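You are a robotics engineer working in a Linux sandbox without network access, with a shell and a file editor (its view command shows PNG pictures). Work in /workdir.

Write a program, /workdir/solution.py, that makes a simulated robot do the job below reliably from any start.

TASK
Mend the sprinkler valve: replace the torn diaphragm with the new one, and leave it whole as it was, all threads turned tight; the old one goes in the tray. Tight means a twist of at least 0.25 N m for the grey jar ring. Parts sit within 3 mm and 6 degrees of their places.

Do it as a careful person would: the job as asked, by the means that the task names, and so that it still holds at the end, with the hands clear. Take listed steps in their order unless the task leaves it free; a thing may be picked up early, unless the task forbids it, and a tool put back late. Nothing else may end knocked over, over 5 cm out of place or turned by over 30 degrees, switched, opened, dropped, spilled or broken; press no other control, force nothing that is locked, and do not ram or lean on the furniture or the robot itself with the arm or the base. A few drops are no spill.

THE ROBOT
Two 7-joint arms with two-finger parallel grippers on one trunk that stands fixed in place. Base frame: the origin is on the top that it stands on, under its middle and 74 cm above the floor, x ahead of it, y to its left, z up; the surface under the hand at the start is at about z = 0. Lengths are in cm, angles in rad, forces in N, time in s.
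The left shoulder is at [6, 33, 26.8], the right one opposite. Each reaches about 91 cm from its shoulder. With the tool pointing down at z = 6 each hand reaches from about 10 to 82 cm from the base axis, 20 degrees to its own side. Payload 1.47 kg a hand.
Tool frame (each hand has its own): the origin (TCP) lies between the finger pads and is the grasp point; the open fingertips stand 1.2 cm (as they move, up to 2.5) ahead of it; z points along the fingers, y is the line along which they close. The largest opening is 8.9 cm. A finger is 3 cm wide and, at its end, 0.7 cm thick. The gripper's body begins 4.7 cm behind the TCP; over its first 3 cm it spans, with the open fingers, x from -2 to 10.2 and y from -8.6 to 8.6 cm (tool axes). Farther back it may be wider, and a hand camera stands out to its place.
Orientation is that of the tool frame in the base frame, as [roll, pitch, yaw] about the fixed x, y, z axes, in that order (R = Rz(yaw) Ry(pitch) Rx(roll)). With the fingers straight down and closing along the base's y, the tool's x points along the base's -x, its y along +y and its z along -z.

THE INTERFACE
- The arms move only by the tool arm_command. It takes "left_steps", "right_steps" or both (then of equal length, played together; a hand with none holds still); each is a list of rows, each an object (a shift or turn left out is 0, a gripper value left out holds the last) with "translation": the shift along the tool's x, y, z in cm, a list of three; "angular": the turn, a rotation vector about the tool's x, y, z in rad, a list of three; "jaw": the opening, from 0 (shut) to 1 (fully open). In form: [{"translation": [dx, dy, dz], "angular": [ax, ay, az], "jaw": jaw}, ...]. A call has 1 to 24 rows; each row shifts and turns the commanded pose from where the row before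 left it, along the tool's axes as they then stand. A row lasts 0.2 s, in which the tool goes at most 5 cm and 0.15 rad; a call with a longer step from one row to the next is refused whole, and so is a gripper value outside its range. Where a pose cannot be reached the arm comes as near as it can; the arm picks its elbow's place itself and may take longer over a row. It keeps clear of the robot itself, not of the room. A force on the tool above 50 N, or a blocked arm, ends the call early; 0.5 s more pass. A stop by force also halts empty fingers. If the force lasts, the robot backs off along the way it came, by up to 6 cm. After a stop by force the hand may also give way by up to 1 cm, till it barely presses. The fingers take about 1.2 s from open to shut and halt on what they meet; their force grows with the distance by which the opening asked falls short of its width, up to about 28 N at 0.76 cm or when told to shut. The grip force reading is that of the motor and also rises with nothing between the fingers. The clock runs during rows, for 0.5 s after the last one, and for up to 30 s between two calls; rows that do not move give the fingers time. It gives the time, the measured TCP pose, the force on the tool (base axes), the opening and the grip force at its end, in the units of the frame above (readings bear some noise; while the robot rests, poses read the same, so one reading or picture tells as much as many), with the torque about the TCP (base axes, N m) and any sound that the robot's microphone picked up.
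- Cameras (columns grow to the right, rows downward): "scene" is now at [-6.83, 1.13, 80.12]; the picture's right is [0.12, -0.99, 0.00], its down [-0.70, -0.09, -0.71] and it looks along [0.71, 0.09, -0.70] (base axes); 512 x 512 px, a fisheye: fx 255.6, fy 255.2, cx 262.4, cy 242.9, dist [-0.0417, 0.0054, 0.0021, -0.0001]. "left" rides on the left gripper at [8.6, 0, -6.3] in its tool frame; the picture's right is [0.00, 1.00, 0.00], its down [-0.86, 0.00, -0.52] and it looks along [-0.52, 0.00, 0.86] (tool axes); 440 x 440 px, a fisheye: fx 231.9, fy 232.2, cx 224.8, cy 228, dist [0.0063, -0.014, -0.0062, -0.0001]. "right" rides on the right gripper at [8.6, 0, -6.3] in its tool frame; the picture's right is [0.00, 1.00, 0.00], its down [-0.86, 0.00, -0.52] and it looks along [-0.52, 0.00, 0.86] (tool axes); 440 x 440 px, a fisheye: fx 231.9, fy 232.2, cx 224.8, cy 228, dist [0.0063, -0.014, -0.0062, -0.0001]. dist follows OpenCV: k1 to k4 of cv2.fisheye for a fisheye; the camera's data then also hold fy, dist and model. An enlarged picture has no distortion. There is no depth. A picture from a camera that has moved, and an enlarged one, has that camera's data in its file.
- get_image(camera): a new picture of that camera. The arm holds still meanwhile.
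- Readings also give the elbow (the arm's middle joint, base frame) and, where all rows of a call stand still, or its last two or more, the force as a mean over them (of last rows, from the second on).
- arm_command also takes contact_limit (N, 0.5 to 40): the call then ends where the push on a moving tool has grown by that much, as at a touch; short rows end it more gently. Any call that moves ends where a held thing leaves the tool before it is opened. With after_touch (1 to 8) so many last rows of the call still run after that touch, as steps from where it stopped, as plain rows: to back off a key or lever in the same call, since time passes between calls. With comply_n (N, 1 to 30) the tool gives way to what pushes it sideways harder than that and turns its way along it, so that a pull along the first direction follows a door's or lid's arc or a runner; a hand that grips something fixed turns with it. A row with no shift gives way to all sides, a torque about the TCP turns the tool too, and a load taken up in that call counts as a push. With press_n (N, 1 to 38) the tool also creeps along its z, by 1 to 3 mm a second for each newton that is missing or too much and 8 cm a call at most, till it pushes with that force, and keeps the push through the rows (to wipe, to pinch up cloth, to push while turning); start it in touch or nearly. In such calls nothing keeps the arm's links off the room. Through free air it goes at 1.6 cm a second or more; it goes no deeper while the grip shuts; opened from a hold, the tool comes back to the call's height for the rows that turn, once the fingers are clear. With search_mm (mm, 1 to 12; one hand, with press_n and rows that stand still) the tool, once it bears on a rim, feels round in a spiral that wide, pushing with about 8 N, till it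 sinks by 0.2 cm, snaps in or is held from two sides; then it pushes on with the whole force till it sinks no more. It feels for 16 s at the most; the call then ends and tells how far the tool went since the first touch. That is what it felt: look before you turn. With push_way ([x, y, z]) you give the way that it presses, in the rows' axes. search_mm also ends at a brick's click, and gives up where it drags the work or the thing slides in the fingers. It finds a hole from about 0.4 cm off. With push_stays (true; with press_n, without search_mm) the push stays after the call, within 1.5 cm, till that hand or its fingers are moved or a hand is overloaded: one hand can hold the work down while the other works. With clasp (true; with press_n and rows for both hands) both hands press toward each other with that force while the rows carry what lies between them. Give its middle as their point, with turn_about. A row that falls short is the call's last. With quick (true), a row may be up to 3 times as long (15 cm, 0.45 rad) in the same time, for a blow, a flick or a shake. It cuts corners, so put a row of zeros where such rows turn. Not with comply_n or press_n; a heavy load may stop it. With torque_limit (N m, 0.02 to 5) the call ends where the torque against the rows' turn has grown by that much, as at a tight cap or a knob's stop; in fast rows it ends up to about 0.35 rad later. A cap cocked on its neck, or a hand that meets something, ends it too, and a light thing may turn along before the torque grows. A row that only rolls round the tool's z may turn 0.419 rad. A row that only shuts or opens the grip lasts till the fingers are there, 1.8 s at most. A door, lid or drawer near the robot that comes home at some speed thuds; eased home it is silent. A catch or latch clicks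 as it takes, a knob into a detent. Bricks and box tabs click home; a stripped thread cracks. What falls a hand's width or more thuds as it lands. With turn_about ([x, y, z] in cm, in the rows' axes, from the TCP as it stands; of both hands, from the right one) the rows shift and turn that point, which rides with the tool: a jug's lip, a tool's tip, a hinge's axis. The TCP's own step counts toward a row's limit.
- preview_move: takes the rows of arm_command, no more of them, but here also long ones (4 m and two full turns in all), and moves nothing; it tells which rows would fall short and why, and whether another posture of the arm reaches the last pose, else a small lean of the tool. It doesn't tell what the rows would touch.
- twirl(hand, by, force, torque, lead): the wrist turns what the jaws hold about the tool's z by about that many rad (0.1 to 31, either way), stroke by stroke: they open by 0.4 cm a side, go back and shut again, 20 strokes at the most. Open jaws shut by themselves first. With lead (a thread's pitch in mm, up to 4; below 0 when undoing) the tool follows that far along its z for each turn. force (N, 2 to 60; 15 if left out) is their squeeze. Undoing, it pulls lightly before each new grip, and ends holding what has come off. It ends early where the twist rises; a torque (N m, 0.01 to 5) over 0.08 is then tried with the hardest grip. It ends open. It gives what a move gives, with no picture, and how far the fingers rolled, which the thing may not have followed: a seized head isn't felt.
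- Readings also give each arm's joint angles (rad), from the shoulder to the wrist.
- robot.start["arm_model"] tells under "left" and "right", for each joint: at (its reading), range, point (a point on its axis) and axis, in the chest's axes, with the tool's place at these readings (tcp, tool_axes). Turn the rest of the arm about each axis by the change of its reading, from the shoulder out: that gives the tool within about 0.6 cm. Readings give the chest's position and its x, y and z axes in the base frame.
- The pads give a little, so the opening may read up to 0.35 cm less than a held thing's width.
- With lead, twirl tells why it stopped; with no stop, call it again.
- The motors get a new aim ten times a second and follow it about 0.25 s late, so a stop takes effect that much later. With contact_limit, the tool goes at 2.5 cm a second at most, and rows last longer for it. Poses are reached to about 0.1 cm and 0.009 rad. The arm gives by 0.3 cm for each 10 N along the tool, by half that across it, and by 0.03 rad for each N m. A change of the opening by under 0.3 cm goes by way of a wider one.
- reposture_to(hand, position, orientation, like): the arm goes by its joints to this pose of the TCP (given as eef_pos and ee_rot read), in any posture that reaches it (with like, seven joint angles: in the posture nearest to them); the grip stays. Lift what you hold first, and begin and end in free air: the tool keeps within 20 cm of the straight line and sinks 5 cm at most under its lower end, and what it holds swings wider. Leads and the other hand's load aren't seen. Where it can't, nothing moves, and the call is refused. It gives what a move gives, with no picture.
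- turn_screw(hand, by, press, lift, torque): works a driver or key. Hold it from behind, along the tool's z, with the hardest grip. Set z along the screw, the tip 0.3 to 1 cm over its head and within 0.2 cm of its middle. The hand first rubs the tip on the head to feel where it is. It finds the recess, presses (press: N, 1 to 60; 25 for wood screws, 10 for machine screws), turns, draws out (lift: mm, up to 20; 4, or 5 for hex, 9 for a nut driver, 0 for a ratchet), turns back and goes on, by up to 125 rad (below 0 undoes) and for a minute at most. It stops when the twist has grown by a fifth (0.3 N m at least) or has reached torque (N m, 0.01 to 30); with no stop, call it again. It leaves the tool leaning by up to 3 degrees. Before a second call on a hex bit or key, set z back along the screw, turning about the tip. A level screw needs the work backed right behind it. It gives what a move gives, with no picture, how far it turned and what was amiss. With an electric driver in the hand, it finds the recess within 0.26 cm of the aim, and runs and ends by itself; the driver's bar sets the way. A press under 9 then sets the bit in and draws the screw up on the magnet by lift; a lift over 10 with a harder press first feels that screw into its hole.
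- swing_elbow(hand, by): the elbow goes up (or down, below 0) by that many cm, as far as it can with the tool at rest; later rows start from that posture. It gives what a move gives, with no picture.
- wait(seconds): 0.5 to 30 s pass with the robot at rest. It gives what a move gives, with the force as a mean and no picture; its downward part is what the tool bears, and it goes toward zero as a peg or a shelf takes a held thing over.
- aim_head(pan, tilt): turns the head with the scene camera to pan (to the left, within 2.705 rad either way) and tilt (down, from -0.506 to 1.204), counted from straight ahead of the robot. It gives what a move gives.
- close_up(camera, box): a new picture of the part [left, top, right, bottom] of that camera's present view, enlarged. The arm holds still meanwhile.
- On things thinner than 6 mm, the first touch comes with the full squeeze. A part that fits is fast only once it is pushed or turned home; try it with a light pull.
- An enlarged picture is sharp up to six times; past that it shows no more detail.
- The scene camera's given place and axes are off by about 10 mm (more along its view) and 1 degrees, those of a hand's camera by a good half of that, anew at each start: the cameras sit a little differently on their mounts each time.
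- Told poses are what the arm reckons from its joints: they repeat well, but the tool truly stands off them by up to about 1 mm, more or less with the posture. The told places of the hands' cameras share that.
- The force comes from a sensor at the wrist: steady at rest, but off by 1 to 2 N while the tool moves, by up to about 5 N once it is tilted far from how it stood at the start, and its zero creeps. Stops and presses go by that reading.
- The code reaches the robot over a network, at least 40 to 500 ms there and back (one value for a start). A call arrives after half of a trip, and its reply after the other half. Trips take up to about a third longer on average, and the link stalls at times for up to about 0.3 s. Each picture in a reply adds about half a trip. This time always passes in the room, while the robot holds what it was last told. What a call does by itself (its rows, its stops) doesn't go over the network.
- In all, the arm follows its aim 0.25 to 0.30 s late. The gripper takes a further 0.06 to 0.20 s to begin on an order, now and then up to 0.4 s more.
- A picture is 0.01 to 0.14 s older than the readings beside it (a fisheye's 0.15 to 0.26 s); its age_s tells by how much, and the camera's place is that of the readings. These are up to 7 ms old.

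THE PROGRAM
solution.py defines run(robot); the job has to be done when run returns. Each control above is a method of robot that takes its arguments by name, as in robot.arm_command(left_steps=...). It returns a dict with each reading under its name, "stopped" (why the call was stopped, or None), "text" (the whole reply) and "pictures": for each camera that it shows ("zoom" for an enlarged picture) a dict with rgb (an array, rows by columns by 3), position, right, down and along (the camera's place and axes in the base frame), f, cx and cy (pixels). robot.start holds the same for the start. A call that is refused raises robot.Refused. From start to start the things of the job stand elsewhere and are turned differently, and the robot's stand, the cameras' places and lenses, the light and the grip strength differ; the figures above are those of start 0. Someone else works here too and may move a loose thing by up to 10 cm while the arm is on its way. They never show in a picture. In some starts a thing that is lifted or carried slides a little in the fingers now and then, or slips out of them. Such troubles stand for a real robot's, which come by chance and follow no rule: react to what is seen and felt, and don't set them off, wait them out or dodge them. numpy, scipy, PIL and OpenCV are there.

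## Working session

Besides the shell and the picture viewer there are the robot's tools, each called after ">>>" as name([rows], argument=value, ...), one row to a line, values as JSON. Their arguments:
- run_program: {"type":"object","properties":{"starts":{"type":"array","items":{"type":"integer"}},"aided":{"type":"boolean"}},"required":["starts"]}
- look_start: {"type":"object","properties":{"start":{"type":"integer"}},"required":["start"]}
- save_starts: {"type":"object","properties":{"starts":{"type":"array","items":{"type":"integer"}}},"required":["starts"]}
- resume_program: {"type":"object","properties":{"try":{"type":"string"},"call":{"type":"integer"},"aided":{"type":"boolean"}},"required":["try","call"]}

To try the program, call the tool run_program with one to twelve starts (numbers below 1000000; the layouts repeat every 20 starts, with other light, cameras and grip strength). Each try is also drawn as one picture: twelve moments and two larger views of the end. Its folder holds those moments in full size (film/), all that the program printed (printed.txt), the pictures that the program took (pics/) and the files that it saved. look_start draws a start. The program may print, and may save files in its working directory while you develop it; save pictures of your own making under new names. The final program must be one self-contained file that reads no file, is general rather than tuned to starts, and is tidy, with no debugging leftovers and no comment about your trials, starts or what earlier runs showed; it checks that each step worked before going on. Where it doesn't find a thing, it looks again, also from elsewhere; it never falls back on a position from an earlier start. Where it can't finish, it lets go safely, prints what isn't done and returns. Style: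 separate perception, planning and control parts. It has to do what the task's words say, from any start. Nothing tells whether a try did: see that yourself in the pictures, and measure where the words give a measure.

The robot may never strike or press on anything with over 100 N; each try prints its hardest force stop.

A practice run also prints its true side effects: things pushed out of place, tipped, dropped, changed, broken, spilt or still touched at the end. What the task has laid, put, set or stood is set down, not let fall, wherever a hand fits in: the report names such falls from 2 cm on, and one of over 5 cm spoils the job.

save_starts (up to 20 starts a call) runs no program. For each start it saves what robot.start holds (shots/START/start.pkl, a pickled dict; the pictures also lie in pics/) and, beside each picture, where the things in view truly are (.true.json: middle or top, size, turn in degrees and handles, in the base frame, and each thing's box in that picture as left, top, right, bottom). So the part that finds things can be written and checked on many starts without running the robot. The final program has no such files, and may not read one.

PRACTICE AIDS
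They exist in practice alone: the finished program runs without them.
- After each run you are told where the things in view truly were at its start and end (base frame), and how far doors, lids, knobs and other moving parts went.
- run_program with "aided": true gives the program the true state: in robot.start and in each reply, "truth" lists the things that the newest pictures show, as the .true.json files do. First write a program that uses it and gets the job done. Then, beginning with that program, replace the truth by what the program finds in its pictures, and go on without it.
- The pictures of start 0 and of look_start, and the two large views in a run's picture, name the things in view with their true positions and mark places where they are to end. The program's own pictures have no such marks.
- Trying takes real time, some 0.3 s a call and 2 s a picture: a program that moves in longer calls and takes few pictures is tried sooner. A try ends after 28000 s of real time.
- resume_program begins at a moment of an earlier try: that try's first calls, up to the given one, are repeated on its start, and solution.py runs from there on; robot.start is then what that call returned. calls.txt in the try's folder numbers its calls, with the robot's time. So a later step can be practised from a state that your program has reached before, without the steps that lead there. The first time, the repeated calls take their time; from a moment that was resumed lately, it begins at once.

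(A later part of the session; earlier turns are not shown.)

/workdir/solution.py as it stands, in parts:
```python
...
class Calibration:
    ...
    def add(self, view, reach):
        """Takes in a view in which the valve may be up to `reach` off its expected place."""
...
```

View /workdir/runs/053_start413/film.png

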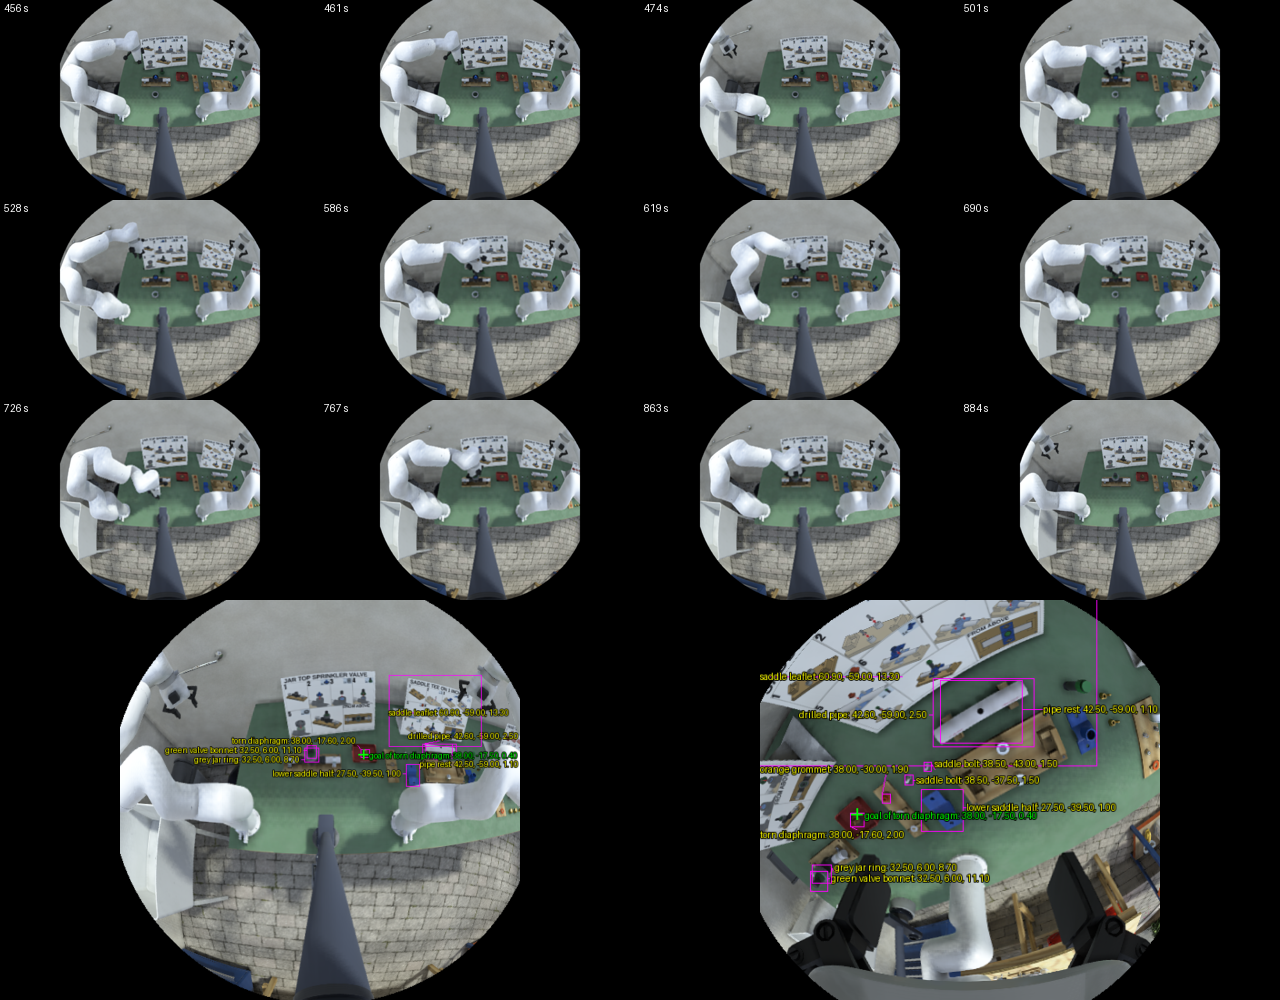

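```bash
cd /workdir; rm -rf dev/src_v9; cp -r src dev/src_v9; sh dev/build.sh final; awk 'length>120{print FILENAME": "FNR}' solution.py; python -m pyflakes solution.py 2>&1 | head; python - <<'E'
import ast,re
s=open('/workdir/solution.py').read()
t=ast.parse(s)
names=set()
for n in ast.walk(t):
    if isinstance(n,(ast.FunctionDef,ast.ClassDef)): names.add(n.name)
for n in t.body:
    if isinstance(n,ast.Assign):
        for x in ast.walk(n.targets[0]):
            if isinstance(x,ast.Name): names.add(x.id)
    if isinstance(n,(ast.Import,ast.ImportFrom)):
        for a in n.names: names.add(a.asname or a.name)
for n in sorted(names):
    if len(re.findall(r'\b'+re.escape(n)+r'\b',s))<2: print('unused',n)
E
grep -n -i "open(\|pickle\|truth\|debug\|trial\|start [0-9]" solution.py; cat src/a_models.py
```

```text
1969 solution.py
python3.13: No module named pyflakes
unused run
1087:def in_the_open(pose, distance):
1137:        way_out = plan_route(obstacles, side, [start, in_the_open(start, 8)], body, start[2, 3], clearance=1.5)[:2]
1416:        for spot in (place, in_the_open(place, 7)):
"""Replaces the torn diaphragm of a jar-top sprinkler valve.

The ring is unscrewed; ring, bonnet and spring are put on the mat; the torn diaphragm goes into
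the tray; the new one, the spring, the bonnet and the ring go back in, and the ring is tightened.
Lengths are in cm and angles in rad. A pose is a 4 x 4 matrix, in the base frame unless noted.
"""
from collections import Counter, namedtuple
from contextlib import suppress
from functools import partial

import cv2
import numpy as np
from scipy import ndimage
from scipy.optimize import least_squares
from scipy.spatial.transform import Rotation


class Trouble(Exception):
    """A step did not work out."""


# ======================================================================================
# Geometry
# ======================================================================================

def frame(position=(0, 0, 0), axes=np.eye(3)):
    pose = np.eye(4)
    pose[:3, :3], pose[:3, 3] = axes, position
    return pose


def turn(x=0.0, y=0.0, z=0.0):
    """The rotation that has the given rotation vector."""
    return cv2.Rodrigues(np.array([x, y, z], float))[0]


def angle_between(a, b):
    return np.arctan2(np.linalg.norm(np.cross(a, b)), np.dot(a, b))


def tipping(a, b):
    """The least rotation that takes the direction a to the direction b."""
    pivot = np.cross(a, b)
    return turn(*pivot / max(np.linalg.norm(pivot), 1e-9) * angle_between(a, b))


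def inverse(pose):
    return frame(-pose[:3, :3].T @ pose[:3, 3], pose[:3, :3].T)


def transform(pose, points):
    return np.asarray(points) @ pose[:3, :3].T + pose[:3, 3]


def shifted(pose, x=0.0, y=0.0, z=0.0):
    return frame(pose[:3, 3] + [x, y, z], pose[:3, :3])


def at_height(pose, z):
    return shifted(pose, z=z - pose[2, 3])


def wrap(angle):
    return (angle + np.pi) % (2 * np.pi) - np.pi


def downward(heading, tilt=0.0):
    """Tool axes with the fingers pointing down and the camera on the side of `heading`; a tilt raises the camera."""
    return turn(z=heading) @ np.diag([1.0, -1.0, -1.0]) @ turn(y=tilt)


def heading_of(pose):
    return np.arctan2(pose[0, 1], -pose[1, 1])


def yaw_of(pose):
    return np.arctan2(pose[1, 0], pose[0, 0])


def is_tilted(tool):
    return abs(tool[2, 0]) > 0.3


def lean_of(pose):
    """The angle between a pose's z axis and the upright."""
    return np.arccos(np.clip(pose[2, 2], -1, 1))


def apart(a, b):
    """The level distance between two poses."""
    return np.hypot(*(a[:2, 3] - b[:2, 3]))


def middle_of(shape, pose):
    return transform(pose, [0, 0, shape.height / 2])


def bottom_of(shape, pose):
    return transform(pose, shape.hull)[:, 2].min()


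def are_alike(shape, a, b, distance):
    """Whether two poses put a shape at the same place, within a distance, and point it the same way."""
    near = np.linalg.norm(middle_of(shape, a) - middle_of(shape, b)) < distance
    return near and angle_between(a[:3, 2], b[:3, 2]) < 0.25


def resting(shape, axes, point):
    """The pose of a shape that has the given axes and lies on a surface, with its middle over a point of it."""
    pose = frame(axes=axes)
    return shifted(pose, *(point - np.r_[middle_of(shape, pose)[:2], bottom_of(shape, pose)]))


def lattice(*axes):
    return np.stack(np.meshgrid(*axes, indexing='ij'), -1)


# ======================================================================================
# Models of the parts and of the hand
# ======================================================================================

class Lathe:
    """A body of revolution about z, given by its (radius, z) profile.

    `rims` are the corners of the profile that show as edges; `walls` are the pieces
    (radius, z, radius, z) of the profile whose silhouettes show.
    """
    CELL = 0.02
    SPACING = 0.2

    def __init__(self, profile, rims, walls):
        self.profile, self.walls = np.array(profile, float), walls
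        self.radius, self.height = self.profile.max(0)
        section = np.zeros((int(self.height / self.CELL) + 12, int(self.radius / self.CELL) + 16), np.uint8)
        corners = np.round(self.profile / self.CELL + 5).astype(np.int32)
        corners[self.profile[:, 0] == 0, 0] = 0
        self.section = cv2.erode(cv2.fillPoly(section, [corners], 1), np.ones((5, 5), np.uint8)) > 0
        self.rims, self.rim_tangents = self.circles(self.profile[rims], self.SPACING)
        self.hull = self.circles(self.profile, 0.5)[0]

    @staticmethod
    def circles(corners, spacing):
        points, tangents = [], []
        for radius, z in corners[corners[:, 0] > 0]:
            a = np.linspace(0, 2 * np.pi, max(24, int(2 * np.pi * radius / spacing)), endpoint=False)
            points.append(np.c_[radius * np.cos(a), radius * np.sin(a), 0 * a + z])
            tangents.append(np.c_[-np.sin(a), np.cos(a), 0 * a])
        return np.vstack(points), np.vstack(tangents)

    def contains(self, points):
        row = np.clip(points[..., 2] / self.CELL + 5.5, 0, self.section.shape[0] - 1)
        column = np.minimum(np.hypot(points[..., 0], points[..., 1]) / self.CELL + 5.5, self.section.shape[1] - 1)
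        return self.section[row.astype(int), column.astype(int)]

    def edges(self, eye):
        """Points and tangents of the lines that can show as edges from `eye`."""
        points, tangents = [self.rims], [self.rim_tangents]
        for r0, z0, r1, z1 in self.walls:
            slope = (r1 - r0) / (z1 - z0)
            cosine = (r0 + slope * (eye[2] - z0)) / max(np.hypot(eye[0], eye[1]), 1e-6)
            if abs(cosine) > 0.8:
                continue
            z = np.arange(z0 + self.SPACING / 2, z1, self.SPACING)
            radius = r0 + slope * (z - z0)
            for a in np.arctan2(eye[1], eye[0]) + np.arccos(cosine) * np.array([1, -1]):
                points.append(np.c_[radius * np.cos(a), radius * np.sin(a), z])
                tangents.append(np.tile([slope * np.cos(a), slope * np.sin(a), 1], (len(z), 1)))
        return np.vstack(points), np.vstack(tangents)


class Coil:
    """A right-handed coil spring with closed ends, standing on z = 0."""

    def __init__(self, radius, wire, height, turns):
        self.wire, self.radius, self.height = wire, radius + wire, height
        t = np.linspace(0, turns, 25 * turns)
        end, closed = 1.12 * wire, 3.75 * wire
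        z = np.interp(t, [0, 1, turns - 1, turns], [end, closed, height - closed, height - end])
        self.line = np.c_[radius * np.cos(2 * np.pi * t), radius * np.sin(2 * np.pi * t), z]
        self.tangents = np.gradient(self.line, axis=0)
        self.tangents /= np.linalg.norm(self.tangents, axis=1, keepdims=True)
        self.profile = np.array([[self.radius, 0], [self.radius, height]])
        self.hull = Lathe.circles(self.profile, 0.5)[0]

    def contains(self, points):
        return np.zeros(points.shape[:-1], bool)

    def edges(self, eye):
        across = np.cross(self.tangents, eye - self.line)
        across *= self.wire / np.linalg.norm(across, axis=1, keepdims=True)
        points = np.vstack([self.line + across, self.line - across])
        rays = (eye - points) / np.linalg.norm(eye - points, axis=1, keepdims=True)
        offsets = self.line - points[:, None]
        ahead = np.einsum('ijk,ik->ij', offsets, rays)
        behind_wire = (ahead > 0.25) & ((offsets ** 2).sum(2) - ahead ** 2 < (1.5 * self.wire) ** 2)
        seen = ~behind_wire.any(1)
        return points[seen], np.vstack([self.tangents, self.tangents])[seen]


class Outline:
    """Straight edges from corner to corner."""

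    def __init__(self, corners):
        corners = np.array(corners, float)
        sides = [np.linspace(a, b, int(np.linalg.norm(b - a) / 0.4))[2:-2] for a, b in zip(corners, corners[1:])]
        self.points, self.tangents = np.vstack(sides), np.vstack([np.gradient(side, axis=0) for side in sides])

    def contains(self, points):
        return np.zeros(points.shape[:-1], bool)

    def edges(self, eye):
        return self.points, self.tangents


class Stack:
    """Shapes on a common axis, each with the height of its foot."""

    def __init__(self, layers):
        self.layers = layers
        self.height = max(foot + shape.height for shape, foot in layers)

    def contains(self, points):
        return np.any([shape.contains(points - [0, 0, foot]) for shape, foot in self.layers], axis=0)

    def edges(self, eye):
        found = [(shape.edges(eye - [0, 0, foot]), foot) for shape, foot in self.layers if isinstance(shape, Lathe)]
        return np.vstack([e[0] + [0, 0, foot] for e, foot in found]), np.vstack([e[1] for e, _ in found])


class Fingers:
    """The hand at a given opening, in the tool frame."""

    def __init__(self, gap):
        self.gap = gap
        self.tip = np.interp(gap, [0, 2.5, 5.8, 7.5, 8.9], [2.45, 2.4, 2.0, 1.65, 1.2])

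    def contains(self, points):
        out, back = np.abs(points[..., 1]) - self.gap / 2, self.tip - points[..., 2]
        thickness = np.where(back > 1, 1.6 + np.clip(1.8 * (back - 3.5), 0, 3.6), 0.85)
        return (np.abs(points[..., 0]) < 1.56) & (out > -0.06) & (out < thickness) & (back > -0.1)

    def underside(self):
        """Points on the fingers, their links, the palm, the camera and the wrist."""
        half, flare = self.gap / 2, np.linspace(0, 2.1, 6)
        pieces = [lattice(np.linspace(-1.5, 1.5, 5), [half, half + 0.7], [self.tip]),
                  lattice(np.linspace(-1.5, 1.5, 5), [half + 1.2], [self.tip - 1]),
                  *[np.c_[0 * flare + x, half + 1.3 + 1.8 * flare, self.tip - 3.8 - flare] for x in (-0.8, 0.8)],
                  lattice([-2.2, 0, 2.2], np.linspace(0, 5.2, 5), [-4.7]),
                  lattice(np.linspace(6, 10.4, 4), [0, 2.2], [-4.7]),
                  lattice([-2.2, 2.2, 6, 10.4], [0, 2.2], [-7.2, -9.7]),
                  lattice([-2.2, 2.2], [5.2], [-7.2, -9.7]),
                  lattice([-5.8, -4], [0, 2], [-7.5, -10]),
                  lattice([-5.5, 0, 5.5], [0, 5.5], [-13, -21, -29])]
        side = np.vstack([piece.reshape(-1, 3) for piece in pieces])
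        return np.vstack([side, side * [1, -1, 1]])


RING_SHAPE = Lathe([(2.55, 0), (2.85, 0), (2.85, 1.85), (2.715, 2), (1.93, 2), (1.875, 1.93), (1.82, 1.76),
                    (2.55, 1.76)], rims=[0, 3, 4, 5, 6], walls=[(2.92, 0.1, 2.92, 1.8)])
BONNET_SHAPE = Lathe([(0, 2.6), (1.4, 2.6), (1.55, 0), (2.05, 0), (2.05, 0.64), (2.42, 0.64), (2.42, 1), (1.81, 1.03),
                      (1.655, 2.8), (1.4, 3.05), (1.2, 3.05), (1.2, 5.5), (1.05, 5.7), (0, 5.7)],
                     rims=[2, 3, 5, 6, 7, 8, 11, 12], walls=[(1.81, 1.03, 1.655, 2.8), (1.2, 4.1, 1.2, 5.5)])
SPRING_SHAPE = Coil(radius=0.758, wire=0.08, height=2.2, turns=6)
DIAPHRAGM_SHAPE = Lathe([(0, 0), (1.1, 0), (1.1, 0.88), (2.06, 0.9), (2.06, 1.15), (1.85, 1.15), (1.78, 1.3),
                         (1.7, 1.15), (1.37, 1.15), (1.37, 1.4), (0.6, 1.4), (0.6, 3.07), (0.455, 3.2), (0, 3.2)],
                        rims=[1, 3, 4, 9, 10, 11, 12], walls=[(0.6, 1.4, 0.6, 3.07), (1.1, 0, 1.1, 0.88)])
COLOURED = Lathe.circles(np.array([[1.0, 1.4], [0.6, 2.2], [0.6, 2.8], [0.3, 3.2]]), 0.2)[0]    # its plate and stem
BODY_SHAPE = Lathe([(0, 0), (1.5, 0), (1.5, 6), (2.4, 6.9), (2.4, 8.9), (2.36, 8.96), (2.215, 8.96), (2.14, 8.8),
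                    (2.14, 8.03), (1.75, 8.03), (1.75, 6.5), (0, 6.5)],
                   rims=[5, 6, 7, 8], walls=[(2.4, 7.5, 2.4, 8.8)])

# seat: height of the foot in the valve; entry: how much higher it first meets its guide;
# grip: height of the TCP over the foot; width: the opening that holds it; squeeze: the opening asked for;
# belt: between which heights it is taken, at its widest, when it has toppled;
# rests: the leans at which it can lie on a table.
Part = namedtuple('Part', 'name shape seat entry grip width squeeze belt rests')
RING = Part('jar ring', RING_SHAPE, 8.45, 1.1, 2.5, 5.8, 0.0, (0.5, 1.4), (0, np.pi / 2, np.pi))
BONNET = Part('bonnet', BONNET_SHAPE, 8.35, 0.65, 5.55, 2.44, 0.0, (0.8, 0.85), (0, 1.83, np.pi))
SPRING = Part('spring', SPRING_SHAPE, 8.5, 1.8, 3.1, 1.68, 1.3, (0.35, 1.85), (0, np.pi / 2))
TORN = Part('torn diaphragm', DIAPHRAGM_SHAPE, 7.1, 1.0, 4.45, 1.2, 0.0, (1.0, 1.05), (0, 0.75, 2.22))
NEW = TORN._replace(name='new diaphragm')

RING_HOME = 7.7             # height of the ring's foot when it is screwed down
PITCH = 0.25
BOARD = (26.0, 8.6, 1.6)    # length, width and height of the valve's board
PIPES = (25.0, 4.8, 6.6)    # the room that the pipes take up on it
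TRAY = (11.0, 9.0, 2.4)
TRAY_FLOOR = 0.4
CARD = (14.8, 42.0, 26.5)   # how far a leaflet leans back from its foot, its width and its height
BOARD_TOP = Outline(np.array([[-1, -1, 2], [1, -1, 2], [1, 1, 2], [-1, 1, 2], [-1, -1, 2]]) / 2 * BOARD)
CARD_FOOT = Outline(np.array([[1, -1, 1], [0, -1, 0], [0, 1, 0], [1, 1, 1]]) / 2 * CARD)

MAX_GAP = 8.9
TILTS = (-0.53, 0.96)       # how far the hand may tilt at the table, with its camera down and up
SLIDE = 2.2                 # how far a held part may slide along the fingers
WRIST = 25.0                # how far behind the TCP the wrist lies
EASY_REACH = 66.0           # how far from its shoulder a wrist can still be raised and turned freely
SHOULDERS = {'left': np.array([6.0, 33.0]), 'right': np.array([6.0, -33.0])}
MAST = [(0.0, 5.1, 5.0), (0.0, 4.2, 11.0), (-1.0, 3.2, 45.0)]   # the head's mast, as cylinders: x, radius and height
BRACKET = ((-0.8, 0.0, 10.0), (8.2, 2.5, 1.2))                  # the plate that juts out of it: middle and half size
NOMINAL_MOUNT = frame([8.6, 0, -6.3], turn(y=-0.5439) @ turn(z=np.pi / 2))
```

```bash
cd /workdir; cat src/b_perception.py
```

```text
# ======================================================================================
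# Perception
# ======================================================================================

EDGE_CONTRAST = 0.04    # the gradient of log colour at which an edge counts half
PROPPED = 0.3           # how much an edge under a part typically tips it
SEEN = {RING: 0.53, BONNET: 0.53, SPRING: 0.47, TORN: 0.45, NEW: 0.45}     # the least support for a sighting

Sighting = namedtuple('Sighting', 'pose support')


def camera_pose(picture):
    return frame(picture['position'], np.c_[picture['right'], picture['down'], picture['along']])


def direction_bins(normals, count):
    return np.round(np.arctan2(normals[:, 1], normals[:, 0]) * count / np.pi).astype(int) % count


class View:
    """An enlarged (pinhole) picture with its camera's pose and, for a hand camera, the hand's."""

    def __init__(self, picture, camera, tool=None, gap=MAX_GAP):
        self.rgb, self.f = picture['rgb'], picture['f']
        self.centre = np.array([picture['cx'], picture['cy']])
        self.camera, self.tool = camera, tool
        self.screens = [] if tool is None else [(Fingers(gap), tool)]
        colour = cv2.GaussianBlur(np.log(self.rgb.astype(np.float32) + 14), (0, 0), 1.1)
        grey = colour.mean(2, keepdims=True)
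        colour = grey + 2.5 * (colour - grey)
        self.gradients = [cv2.Sobel(colour, cv2.CV_32F, dx, 1 - dx, scale=1 / 8) for dx in (1, 0)]
        self.oriented = None

    def reduced(self, factor):
        """The same view with fewer pixels."""
        rgb = cv2.resize(self.rgb, None, fx=factor, fy=factor, interpolation=cv2.INTER_AREA)
        cx, cy = (self.centre + 0.5) * factor - 0.5
        view = View({'rgb': rgb, 'f': self.f * factor, 'cx': cx, 'cy': cy}, self.camera)
        view.screens = self.screens
        return view

    def project(self, points, camera=None):
        local = transform(inverse(self.camera if camera is None else camera), points)
        return self.centre + self.f * local[..., :2] / np.maximum(local[..., 2:], 1e-3)

    def shows(self, pixels):
        return ((pixels > 4) & (pixels < np.array(self.rgb.shape[1::-1]) - 5)).all(-1)

    def scale(self, point):
        """Pixels per cm at a point."""
        return self.f / transform(inverse(self.camera), point)[2]

    def in_sight(self, points, screens, eye):
        """Which points are hidden neither by the fingers nor by any of some placed shapes close to them."""
        rays = (eye - points) / np.linalg.norm(eye - points, axis=1, keepdims=True)
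        steps = np.r_[np.arange(0.06, 1, 0.08), np.arange(1, 8, 0.15)]
        path = points[:, None] + rays[:, None] * steps[:, None]
        return ~np.any([screen.contains(transform(inverse(where), path)).any(1)
                        for screen, where in [*screens, *self.screens]], axis=0)

    def outline(self, shape, pose, screens=(), camera=None):
        """The visible edge points of a placed shape, with their pixels and normals."""
        camera = self.camera if camera is None else camera
        eye = camera[:3, 3]
        points, tangents = shape.edges(transform(inverse(pose), eye))
        placed = transform(pose, points)
        pixels = self.project(placed, camera)
        seen = self.shows(pixels) & self.in_sight(placed, [(shape, pose), *screens], eye)
        along = self.project(transform(pose, points + 0.01 * tangents), camera) - pixels
        along /= np.linalg.norm(along, axis=1, keepdims=True) + 1e-9
        return points[seen], pixels[seen], np.c_[-along[:, 1], along[:, 0]][seen]

    def screened(self, points, screens=()):
        """Which points the fingers, or what they hold, hide."""
        rays = points - self.camera[:3, 3]
        rays = rays / np.linalg.norm(rays, axis=-1, keepdims=True)
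        hidden = np.zeros(points.shape[:-1], bool)
        for distance in np.arange(6, 16, 0.25):
            for screen, where in [*screens, *self.screens]:
                hidden |= screen.contains(transform(inverse(where), self.camera[:3, 3] + distance * rays))
        return ndimage.binary_dilation(hidden, iterations=3)

    @staticmethod
    def edge_strength(gx, gy, nx, ny):
        across = np.linalg.norm(gx * nx + gy * ny, axis=-1)
        return np.maximum(0, across - np.linalg.norm(gy * nx - gx * ny, axis=-1))

    def nearest_edges(self, pixels, normals, reach):
        """For each pixel, how far along its normal the likeliest edge lies, and that edge's weight."""
        steps = np.arange(-np.ceil(1.5 * reach) - 1, np.ceil(1.5 * reach) + 1.1, 0.5)
        probes = (pixels[:, None] + steps[:, None] * normals[:, None]).astype(np.float32)
        gx, gy = (cv2.remap(g, probes, None, cv2.INTER_LINEAR) for g in self.gradients)
        strength = self.edge_strength(gx, gy, normals[:, 0, None, None], normals[:, 1, None, None])
        before, here, after = strength[:, :-2], strength[:, 1:-1], strength[:, 2:]
        weight = ((here >= before) & (here > after)) * here / (here + EDGE_CONTRAST)
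        best = np.arange(len(pixels)), (weight * np.exp(-0.5 * (steps[1:-1] / reach) ** 2)).argmax(1)
        bend = np.minimum(before[best] - 2 * here[best] + after[best], -1e-9)
        return steps[1:-1][best[1]] + 0.5 * np.clip(0.5 * (before[best] - after[best]) / bend, -0.5, 0.5), weight[best]

    def support(self, shape, pose, screens=()):
        """The share of a placed shape's visible edges that the picture bears out; all directions count alike."""
        _, pixels, normals = self.outline(shape, pose, screens)
        if len(pixels) < 20:
            return 0.0
        offsets, weights = self.nearest_edges(pixels, normals, 1.0)
        found = np.minimum(1, weights / 0.3) * (np.abs(offsets) < 1.2)
        bins = direction_bins(normals, 4)
        return float(np.mean(np.bincount(bins, found, 4) / np.maximum(8, np.bincount(bins, minlength=4))))

    def best_shift(self, pixels, normals, reach):
        """The shift of an outline, within `reach` pixels, that covers the most edges; and how well."""
        margin = 200
        if self.oriented is None:
            self.oriented = []
            for a in np.arange(8, dtype=np.float32) * np.float32(np.pi / 8):
                strength = self.edge_strength(*self.gradients, np.cos(a), np.sin(a))
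                strength = cv2.dilate(strength / (strength + EDGE_CONTRAST), np.ones((3, 3), np.uint8))
                self.oriented.append(np.pad(strength, margin))
        reach = 2 * int(min(reach, margin) / 2)
        votes = np.zeros((reach + 1, reach + 1), np.float32)
        for (u, v), k in zip(np.round(pixels).astype(int) + margin, direction_bins(normals, 8)):
            votes += self.oriented[k][v - reach:v + reach + 1:2, u - reach:u + reach + 1:2]
        row, column = np.unravel_index(votes.argmax(), votes.shape)
        return 2 * np.array([column, row]) - reach, votes.max() / max(len(pixels), 40)

    def colours(self, points):
        """Masks of mat, wood, red and blue at a grid of points, and of those that are in the picture.

        Colours are taken relative to the mat's, which carries the cast of the light and of the camera.
        """
        pixels = self.project(points).astype(np.float32)
        rgb = cv2.remap(cv2.GaussianBlur(self.rgb, (0, 0), 0.8), pixels, None, cv2.INTER_LINEAR)
        red, green, blue = np.moveaxis(np.log(rgb.astype(np.float32) + 6), -1, 0)
        shown = self.shows(pixels)
        over_red, over_blue = green - red, green - blue
        greenish = shown & (over_red + over_blue > 0.2) & (np.abs(over_red - over_blue) < 0.4)
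        tint = [np.median(c[greenish]) if greenish.sum() > 50 else 0.2 for c in (over_red, over_blue)]
        redder, bluer = tint[0] - over_red, tint[1] - over_blue
        return {'shown': shown,
                'mat': shown & (redder + bluer < 0.52 * sum(tint)) & (np.abs(redder - bluer) < 0.22),
                'wood': shown & (redder > 0.2) & (redder < 0.6) & (bluer < 0.02),
                'red': shown & (redder > 0.42) & (bluer > -0.02),
                'blue': shown & (bluer > 0.45) & (redder < 0.1)}


def fit_edges(shape, views, place, spread, values=None, reaches=(5, 3, 2, 1.5), screens=()):
    """Adjusts some values till a shape's edges lie on those of the views.

    place(values, view) gives the poses of the camera and of the shape; `spread` is how far
    each value is expected to be from zero.
    """
    values = np.zeros(len(spread)) if values is None else values
    for reach in reaches:
        matches = []
        for view in views:
            camera, pose = place(values, view)
            points, pixels, normals = view.outline(shape, pose, screens, camera)
            if len(points):
                offsets, weights = view.nearest_edges(pixels, normals, reach)
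                matches.append((view, points, pixels + offsets[:, None] * normals, weights[:, None] * normals))

        def misfit(candidate):
            errors = [candidate / spread * 0.25]
            for view, points, targets, normals in matches:
                camera, pose = place(candidate, view)
                errors.append(((view.project(transform(pose, points), camera) - targets) * normals).sum(1))
            return np.concatenate(errors)

        values = least_squares(misfit, values, x_scale=spread, loss='cauchy', f_scale=reach / 4, max_nfev=12).x
    return values


def slide_onto(view, shape, pose, reach, screens=()):
    """A pose moved level by up to `reach` to where its outline covers the most edges; and how well."""
    points, pixels, normals = view.outline(shape, pose, screens)
    if len(points) < 20:
        return pose, 0.0
    middle = transform(pose, points.mean(0))
    shift, votes = view.best_shift(pixels, normals, reach * view.scale(middle))
    ray = view.camera[:3, :3] @ np.r_[(view.project(middle) + shift - view.centre) / view.f, 1]
    eye = view.camera[:3, 3]
    return shifted(pose, *(eye + ray * (middle[2] - eye[2]) / ray[2] - middle)), votes


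LEVEL = np.array([0.5, 0.5, 1e-4, 1e-5, 1e-5, 1.0])     # spreads for a thing that stands on a known surface
FREE = np.array([0.5, 0.5, 0.5, 0.15, 0.15, 1.0])


def refine(views, shape, pose, spread=LEVEL, screens=(), reaches=(5, 3, 2, 1.5), axes=np.eye(3)):
    """The pose near the given one that fits the views best.

    `spread` is how far it may shift along the three `axes`, tip about its own x and y, and spin about its own z.
    """
    spin = 1.0 if isinstance(shape, (Coil, Outline)) else 0.0

    def moved(values):
        return frame(pose[:3, 3] + axes @ values[:3], pose[:3, :3] @ turn(*values[3:5]) @ turn(z=spin * values[5]))

    found = moved(fit_edges(shape, views, lambda values, view: (view.camera, moved(values)),
                            np.array(spread, float), None, reaches, screens))
    return Sighting(found, np.mean([view.support(shape, found, screens) for view in views]))


def locate(view, shape, guesses, reach, spread=LEVEL, screens=(), spins=8):
    """Looks for a shape within `reach` of any of the guessed poses."""
    if isinstance(shape, Coil):
        guesses = [guess @ frame(axes=turn(z=a)) for guess in guesses for a in np.arange(spins) * 2 * np.pi / spins]
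    tries = sorted((slide_onto(view, shape, guess, reach, screens) for guess in guesses), key=lambda t: -t[1])
    sightings = []
    for pose, _ in tries[:3]:
        pose = slide_onto(view, shape, pose, 0.4, screens)[0]
        sightings.append(refine([view], shape, pose, spread, screens))
    return max(sightings, key=lambda sighting: sighting.support)


def locate_tumbled(view, part, point, reach, screens):
    """Looks within `reach` of a point on a surface for a part; gives a sighting for each way it can lie."""
    shape = part.shape
    coarse = view.reduced(min(1.0, 45 / (np.hypot(shape.radius, shape.height / 2) * view.scale(point))))
    propped = [rest + extra for rest in part.rests for extra in (-PROPPED, PROPPED) if 0 < rest + extra < np.pi]
    for lean in (*part.rests, *propped):
        guesses = [resting(shape, turn(z=yaw) @ turn(y=lean), point)
                   for yaw in np.arange(0, 2 * np.pi, 0.26 / max(np.sin(lean), 0.04))]
        spread = [0.5, 0.5, 1e-4, 0.15 * np.sin(lean) + 1e-5, 0.15 if lean in propped else 1e-5, 1.0]
        rough = locate(coarse, shape, guesses, reach, spread, screens, spins=2).pose
        yield locate(view, shape, [rough], 0.4, FREE, screens)


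def best_placed(view, shape, poses, screens):
    """That of some poses whose outline covers the most edges."""
    return max(poses, key=lambda pose: view.best_shift(*view.outline(shape, pose, screens)[1:], 2)[1])


def triangulate(first, second, shape, pose, screens):
    """Takes a pose seen in one view along its line of sight to where a second view bears it out, and fits both."""
    ray = middle_of(shape, pose) - first.camera[:3, 3]
    slides = [shifted(pose, *ray / np.linalg.norm(ray) * depth) for depth in np.arange(-2.5, 2.5, 0.1)]
    return refine([first, second], shape, best_placed(second, shape, slides, screens), FREE, screens, (8, 5, 3, 2, 1.5))


def grounded(view, shape, pose, floor):
    """A sighted pose slid along the line of sight onto a surface, where it is close to lying on that."""
    ray = middle_of(shape, pose) - view.camera[:3, 3]
    drop = floor - bottom_of(shape, pose)
    if abs(drop) > 0.45:
        return pose
    pose = shifted(pose, *ray * drop / ray[2])
    return frame([*middle_of(shape, pose)[:2], floor]) if lean_of(pose) < 0.1 else pose


def track_held(view, shape, expected, screens):
    """Finds a held shape, which may have slid along the fingers or been pushed askew."""
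    axes = view.tool[:3, :3]
    slides = [shifted(expected, *axes[:, 2] * depth) for depth in np.arange(-1.0, SLIDE, 0.05)]
    likeliest = best_placed(view, shape, slides, screens)
    slid = refine([view], shape, likeliest, [1e-4, 0.1, 0.5, 1e-5, 1e-5, 1], screens, axes=axes)
    middle = frame([0, 0, shape.height / 2])
    tipped = [slid.pose @ middle @ frame(axes=turn(*slid.pose[:3, :3].T @ axes[:, 1] * a)) @ inverse(middle)
              for a in (0, -0.15, 0.15, -0.3, 0.3)]
    askew = locate(view, shape, tipped, 1.0, FREE, screens, spins=1)
    return askew if askew.support > slid.support + 0.05 else slid


class Calibration:
    """Finds a hand camera's mount and the valve's axis together, from views of the valve."""
    SPREAD = np.array([0.7, 0.7, 0.7, 0.012, 0.012, 0.012, 2.0, 2.0])

    def __init__(self, shape, guess):
        self.shape, self.guess = shape, guess
        self.values = np.zeros(8)
        self.views, self.anchors = [], []

    def mount(self, values=None):
        values = self.values if values is None else values
        return NOMINAL_MOUNT @ frame(values[:3], turn(*values[3:6]))

    def valve(self, values=None):
        return shifted(self.guess, *(self.values if values is None else values)[6:])

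    def place(self, values, view):
        return view.tool @ self.mount(values), self.valve(values)

    def add(self, view, reach):
        """Takes in a view in which the valve may be up to `reach` off its expected place."""
        view.camera = self.place(self.values, view)[0]
        tries = [slide_onto(view, self.shape, shifted(self.valve(), z=z), reach) for z in (-1, 0, 1)]
        pose = slide_onto(view, self.shape, max(tries, key=lambda t: t[1])[0], 0.5)[0]
        pose = refine([view], self.shape, pose, [0.5, 0.5, 1, 0.02, 0.02, 1], reaches=(6, 4, 3, 2)).pose
        if view.support(self.shape, pose) < 0.4:
            return False
        points = view.outline(self.shape, pose)[0][::10]
        self.views.append(view)
        self.anchors.append((points, view.project(transform(pose, points))))

        def misfit(values):
            errors = [values / self.SPREAD]
            for seen, (local, pixels) in zip(self.views, self.anchors):
                camera, valve = self.place(values, seen)
                errors.append(0.3 * (seen.project(transform(valve, local), camera) - pixels).ravel())
            return np.concatenate(errors)

        self.values = least_squares(misfit, self.values, x_scale=self.SPREAD).x
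        return True

    def finish(self):
        """Fits all views at once and gives the support of each."""
        self.values = fit_edges(self.shape, self.views, self.place, self.SPREAD, self.values, (4, 3, 2, 1.5))
        for view in self.views:
            view.camera = self.place(self.values, view)[0]
        return [view.support(self.shape, self.valve()) for view in self.views]


def mount_as_told(looks):
    """The hand camera's mount that its pictures' data imply, from pairs of the tool's reading and the camera's pose.

    The two also differ by a small level shift, which is fitted along.
    """
    mounts = np.array([inverse(tool) @ camera for tool, camera in looks])
    system = np.vstack([np.c_[np.eye(3), tool[:2, :3].T] for tool, _ in looks] + [0.25 * np.eye(5)[3:]])
    place = np.linalg.lstsq(system, np.r_[mounts[:, :3, 3].ravel(), 0, 0], rcond=None)[0][:3]
    return frame(place, Rotation.from_matrix(mounts[:, :3, :3]).mean().as_matrix())


def inside_box(points, pose, size, margin=0.0):
    """Which points lie over a level rectangle."""
    local = np.abs((points[..., :2] - pose[:2, 3]) @ pose[:2, :2])
    return (local[..., 0] < size[0] / 2 + margin) & (local[..., 1] < size[1] / 2 + margin)


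def find_rectangle(points, filled, edged, size):
    """The pose of the rectangle that best fits a top-down grid of evidence, and a score up to 1.

    `filled` is 1 where the thing's colour shows, -1 where it doesn't and 0 where that is unknown;
    `edged` is the same for the colour that is wanted just inside the rectangle's border.
    """
    cell = points[1, 0, 0] - points[0, 0, 0]
    half = int((np.hypot(*size[:2]) / 2 + 1.5) / cell)
    patch = lattice(*[np.arange(-half, half + 1) * cell] * 2)

    def best_at(angle):
        pose = frame(axes=turn(z=angle))
        core, body, around = (inside_box(patch, pose, size, m).astype(np.float32) for m in (-1.2, 0, 1.2))
        layers = [(filled, body), (edged, body - core), (-filled, around - body)]
        scores = sum(cv2.filter2D(image.astype(np.float32), -1, kernel / kernel.sum(), borderType=cv2.BORDER_CONSTANT)
                     for image, kernel in layers) / 3
        peak = np.unravel_index(scores.argmax(), scores.shape)
        return float(scores[peak]), angle, points[peak][:2]

    _, angle, _ = max((best_at(a) for a in np.radians(np.arange(0, 180, 6))), key=lambda t: t[0])
    score, angle, middle = max((best_at(angle + a) for a in np.radians(np.arange(-4, 5))), key=lambda t: t[0])
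    return Sighting(frame([*middle, 0], turn(z=angle)), score)


def find_boards(view, points):
    """The three likeliest poses of the valve's board, the best first."""
    colours = view.colours(points + [0, 0, BOARD[2]])
    filled, edged = colours['shown'] - 2.0 * colours['mat'], 2.0 * colours['wood'] - colours['shown']
    for _ in range(3):
        board = find_rectangle(points, filled, edged, BOARD).pose
        yield board
        taken = inside_box(points, board, BOARD, 1.0)
        filled[taken] = edged[taken] = -1


def find_tray(view, points, hidden=False):
    low, high = view.colours(points), view.colours(points + [0, 0, TRAY[2]])
    red = (2.0 * (low['red'] & high['red']) - (low['shown'] & high['shown'])) * ~np.asarray(hidden)
    return find_rectangle(points, red, red, TRAY)


def find_card(view, silhouette):
    """Fits the foot of a leaflet to a view, starting from the points on the mat that its silhouette covers."""
    front = silhouette[silhouette[:, 0] < silhouette[:, 0].min() + 14]
    guesses = [frame(front.mean(0) - [7, 0, 0], turn(z=yaw)) for yaw in np.linspace(-0.4, 0.4, 17)]
    return locate(view, CARD_FOOT, guesses, 12)


def patch_around(pose, half, cell):
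    """A top-down grid of points on the mat."""
    steps = np.arange(-half, half + cell / 2, cell)
    return lattice(pose[0, 3] + steps, pose[1, 3] + steps, [0.0])[:, :, 0]


def is_recognised(views, part, sighting, screens, expected=True):
    """Whether a sighting is good enough; a diaphragm's plate and stem must have their colour too.

    More is asked of one that was not `expected` there: a clearer colour, or very good edges where that is hidden.
    """
    if sighting.support < SEEN[part] or part not in (NEW, TORN):
        return sighting.support >= SEEN[part]
    points = transform(sighting.pose, COLOURED)
    hues = []
    for view in views:
        pixels = view.project(points)
        seen = view.shows(pixels) & view.in_sight(points, [(part.shape, sighting.pose), *screens], view.camera[:3, 3])
        red, _, blue = cv2.remap(view.rgb, pixels[None].astype(np.float32), None, cv2.INTER_LINEAR)[0].T + 6.0
        hues += list((blue / red if part is NEW else red / blue)[seen])
    if len(hues) < 12:
        return expected or sighting.support > 0.62
    return np.percentile(hues, 70) > (1.3 if expected else 1.6)


def blobs(points, mask, smallest, largest):
    """The middles of a top-down mask's patches whose areas lie within the given bounds."""
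    area = (points[1, 0, 0] - points[0, 0, 0]) ** 2
    labels, count = ndimage.label(mask, np.ones((3, 3)))
    patches = (points[labels == k] for k in range(1, count + 1))
    return [frame(patch.mean(0)) for patch in patches if smallest <= len(patch) * area <= largest]
```

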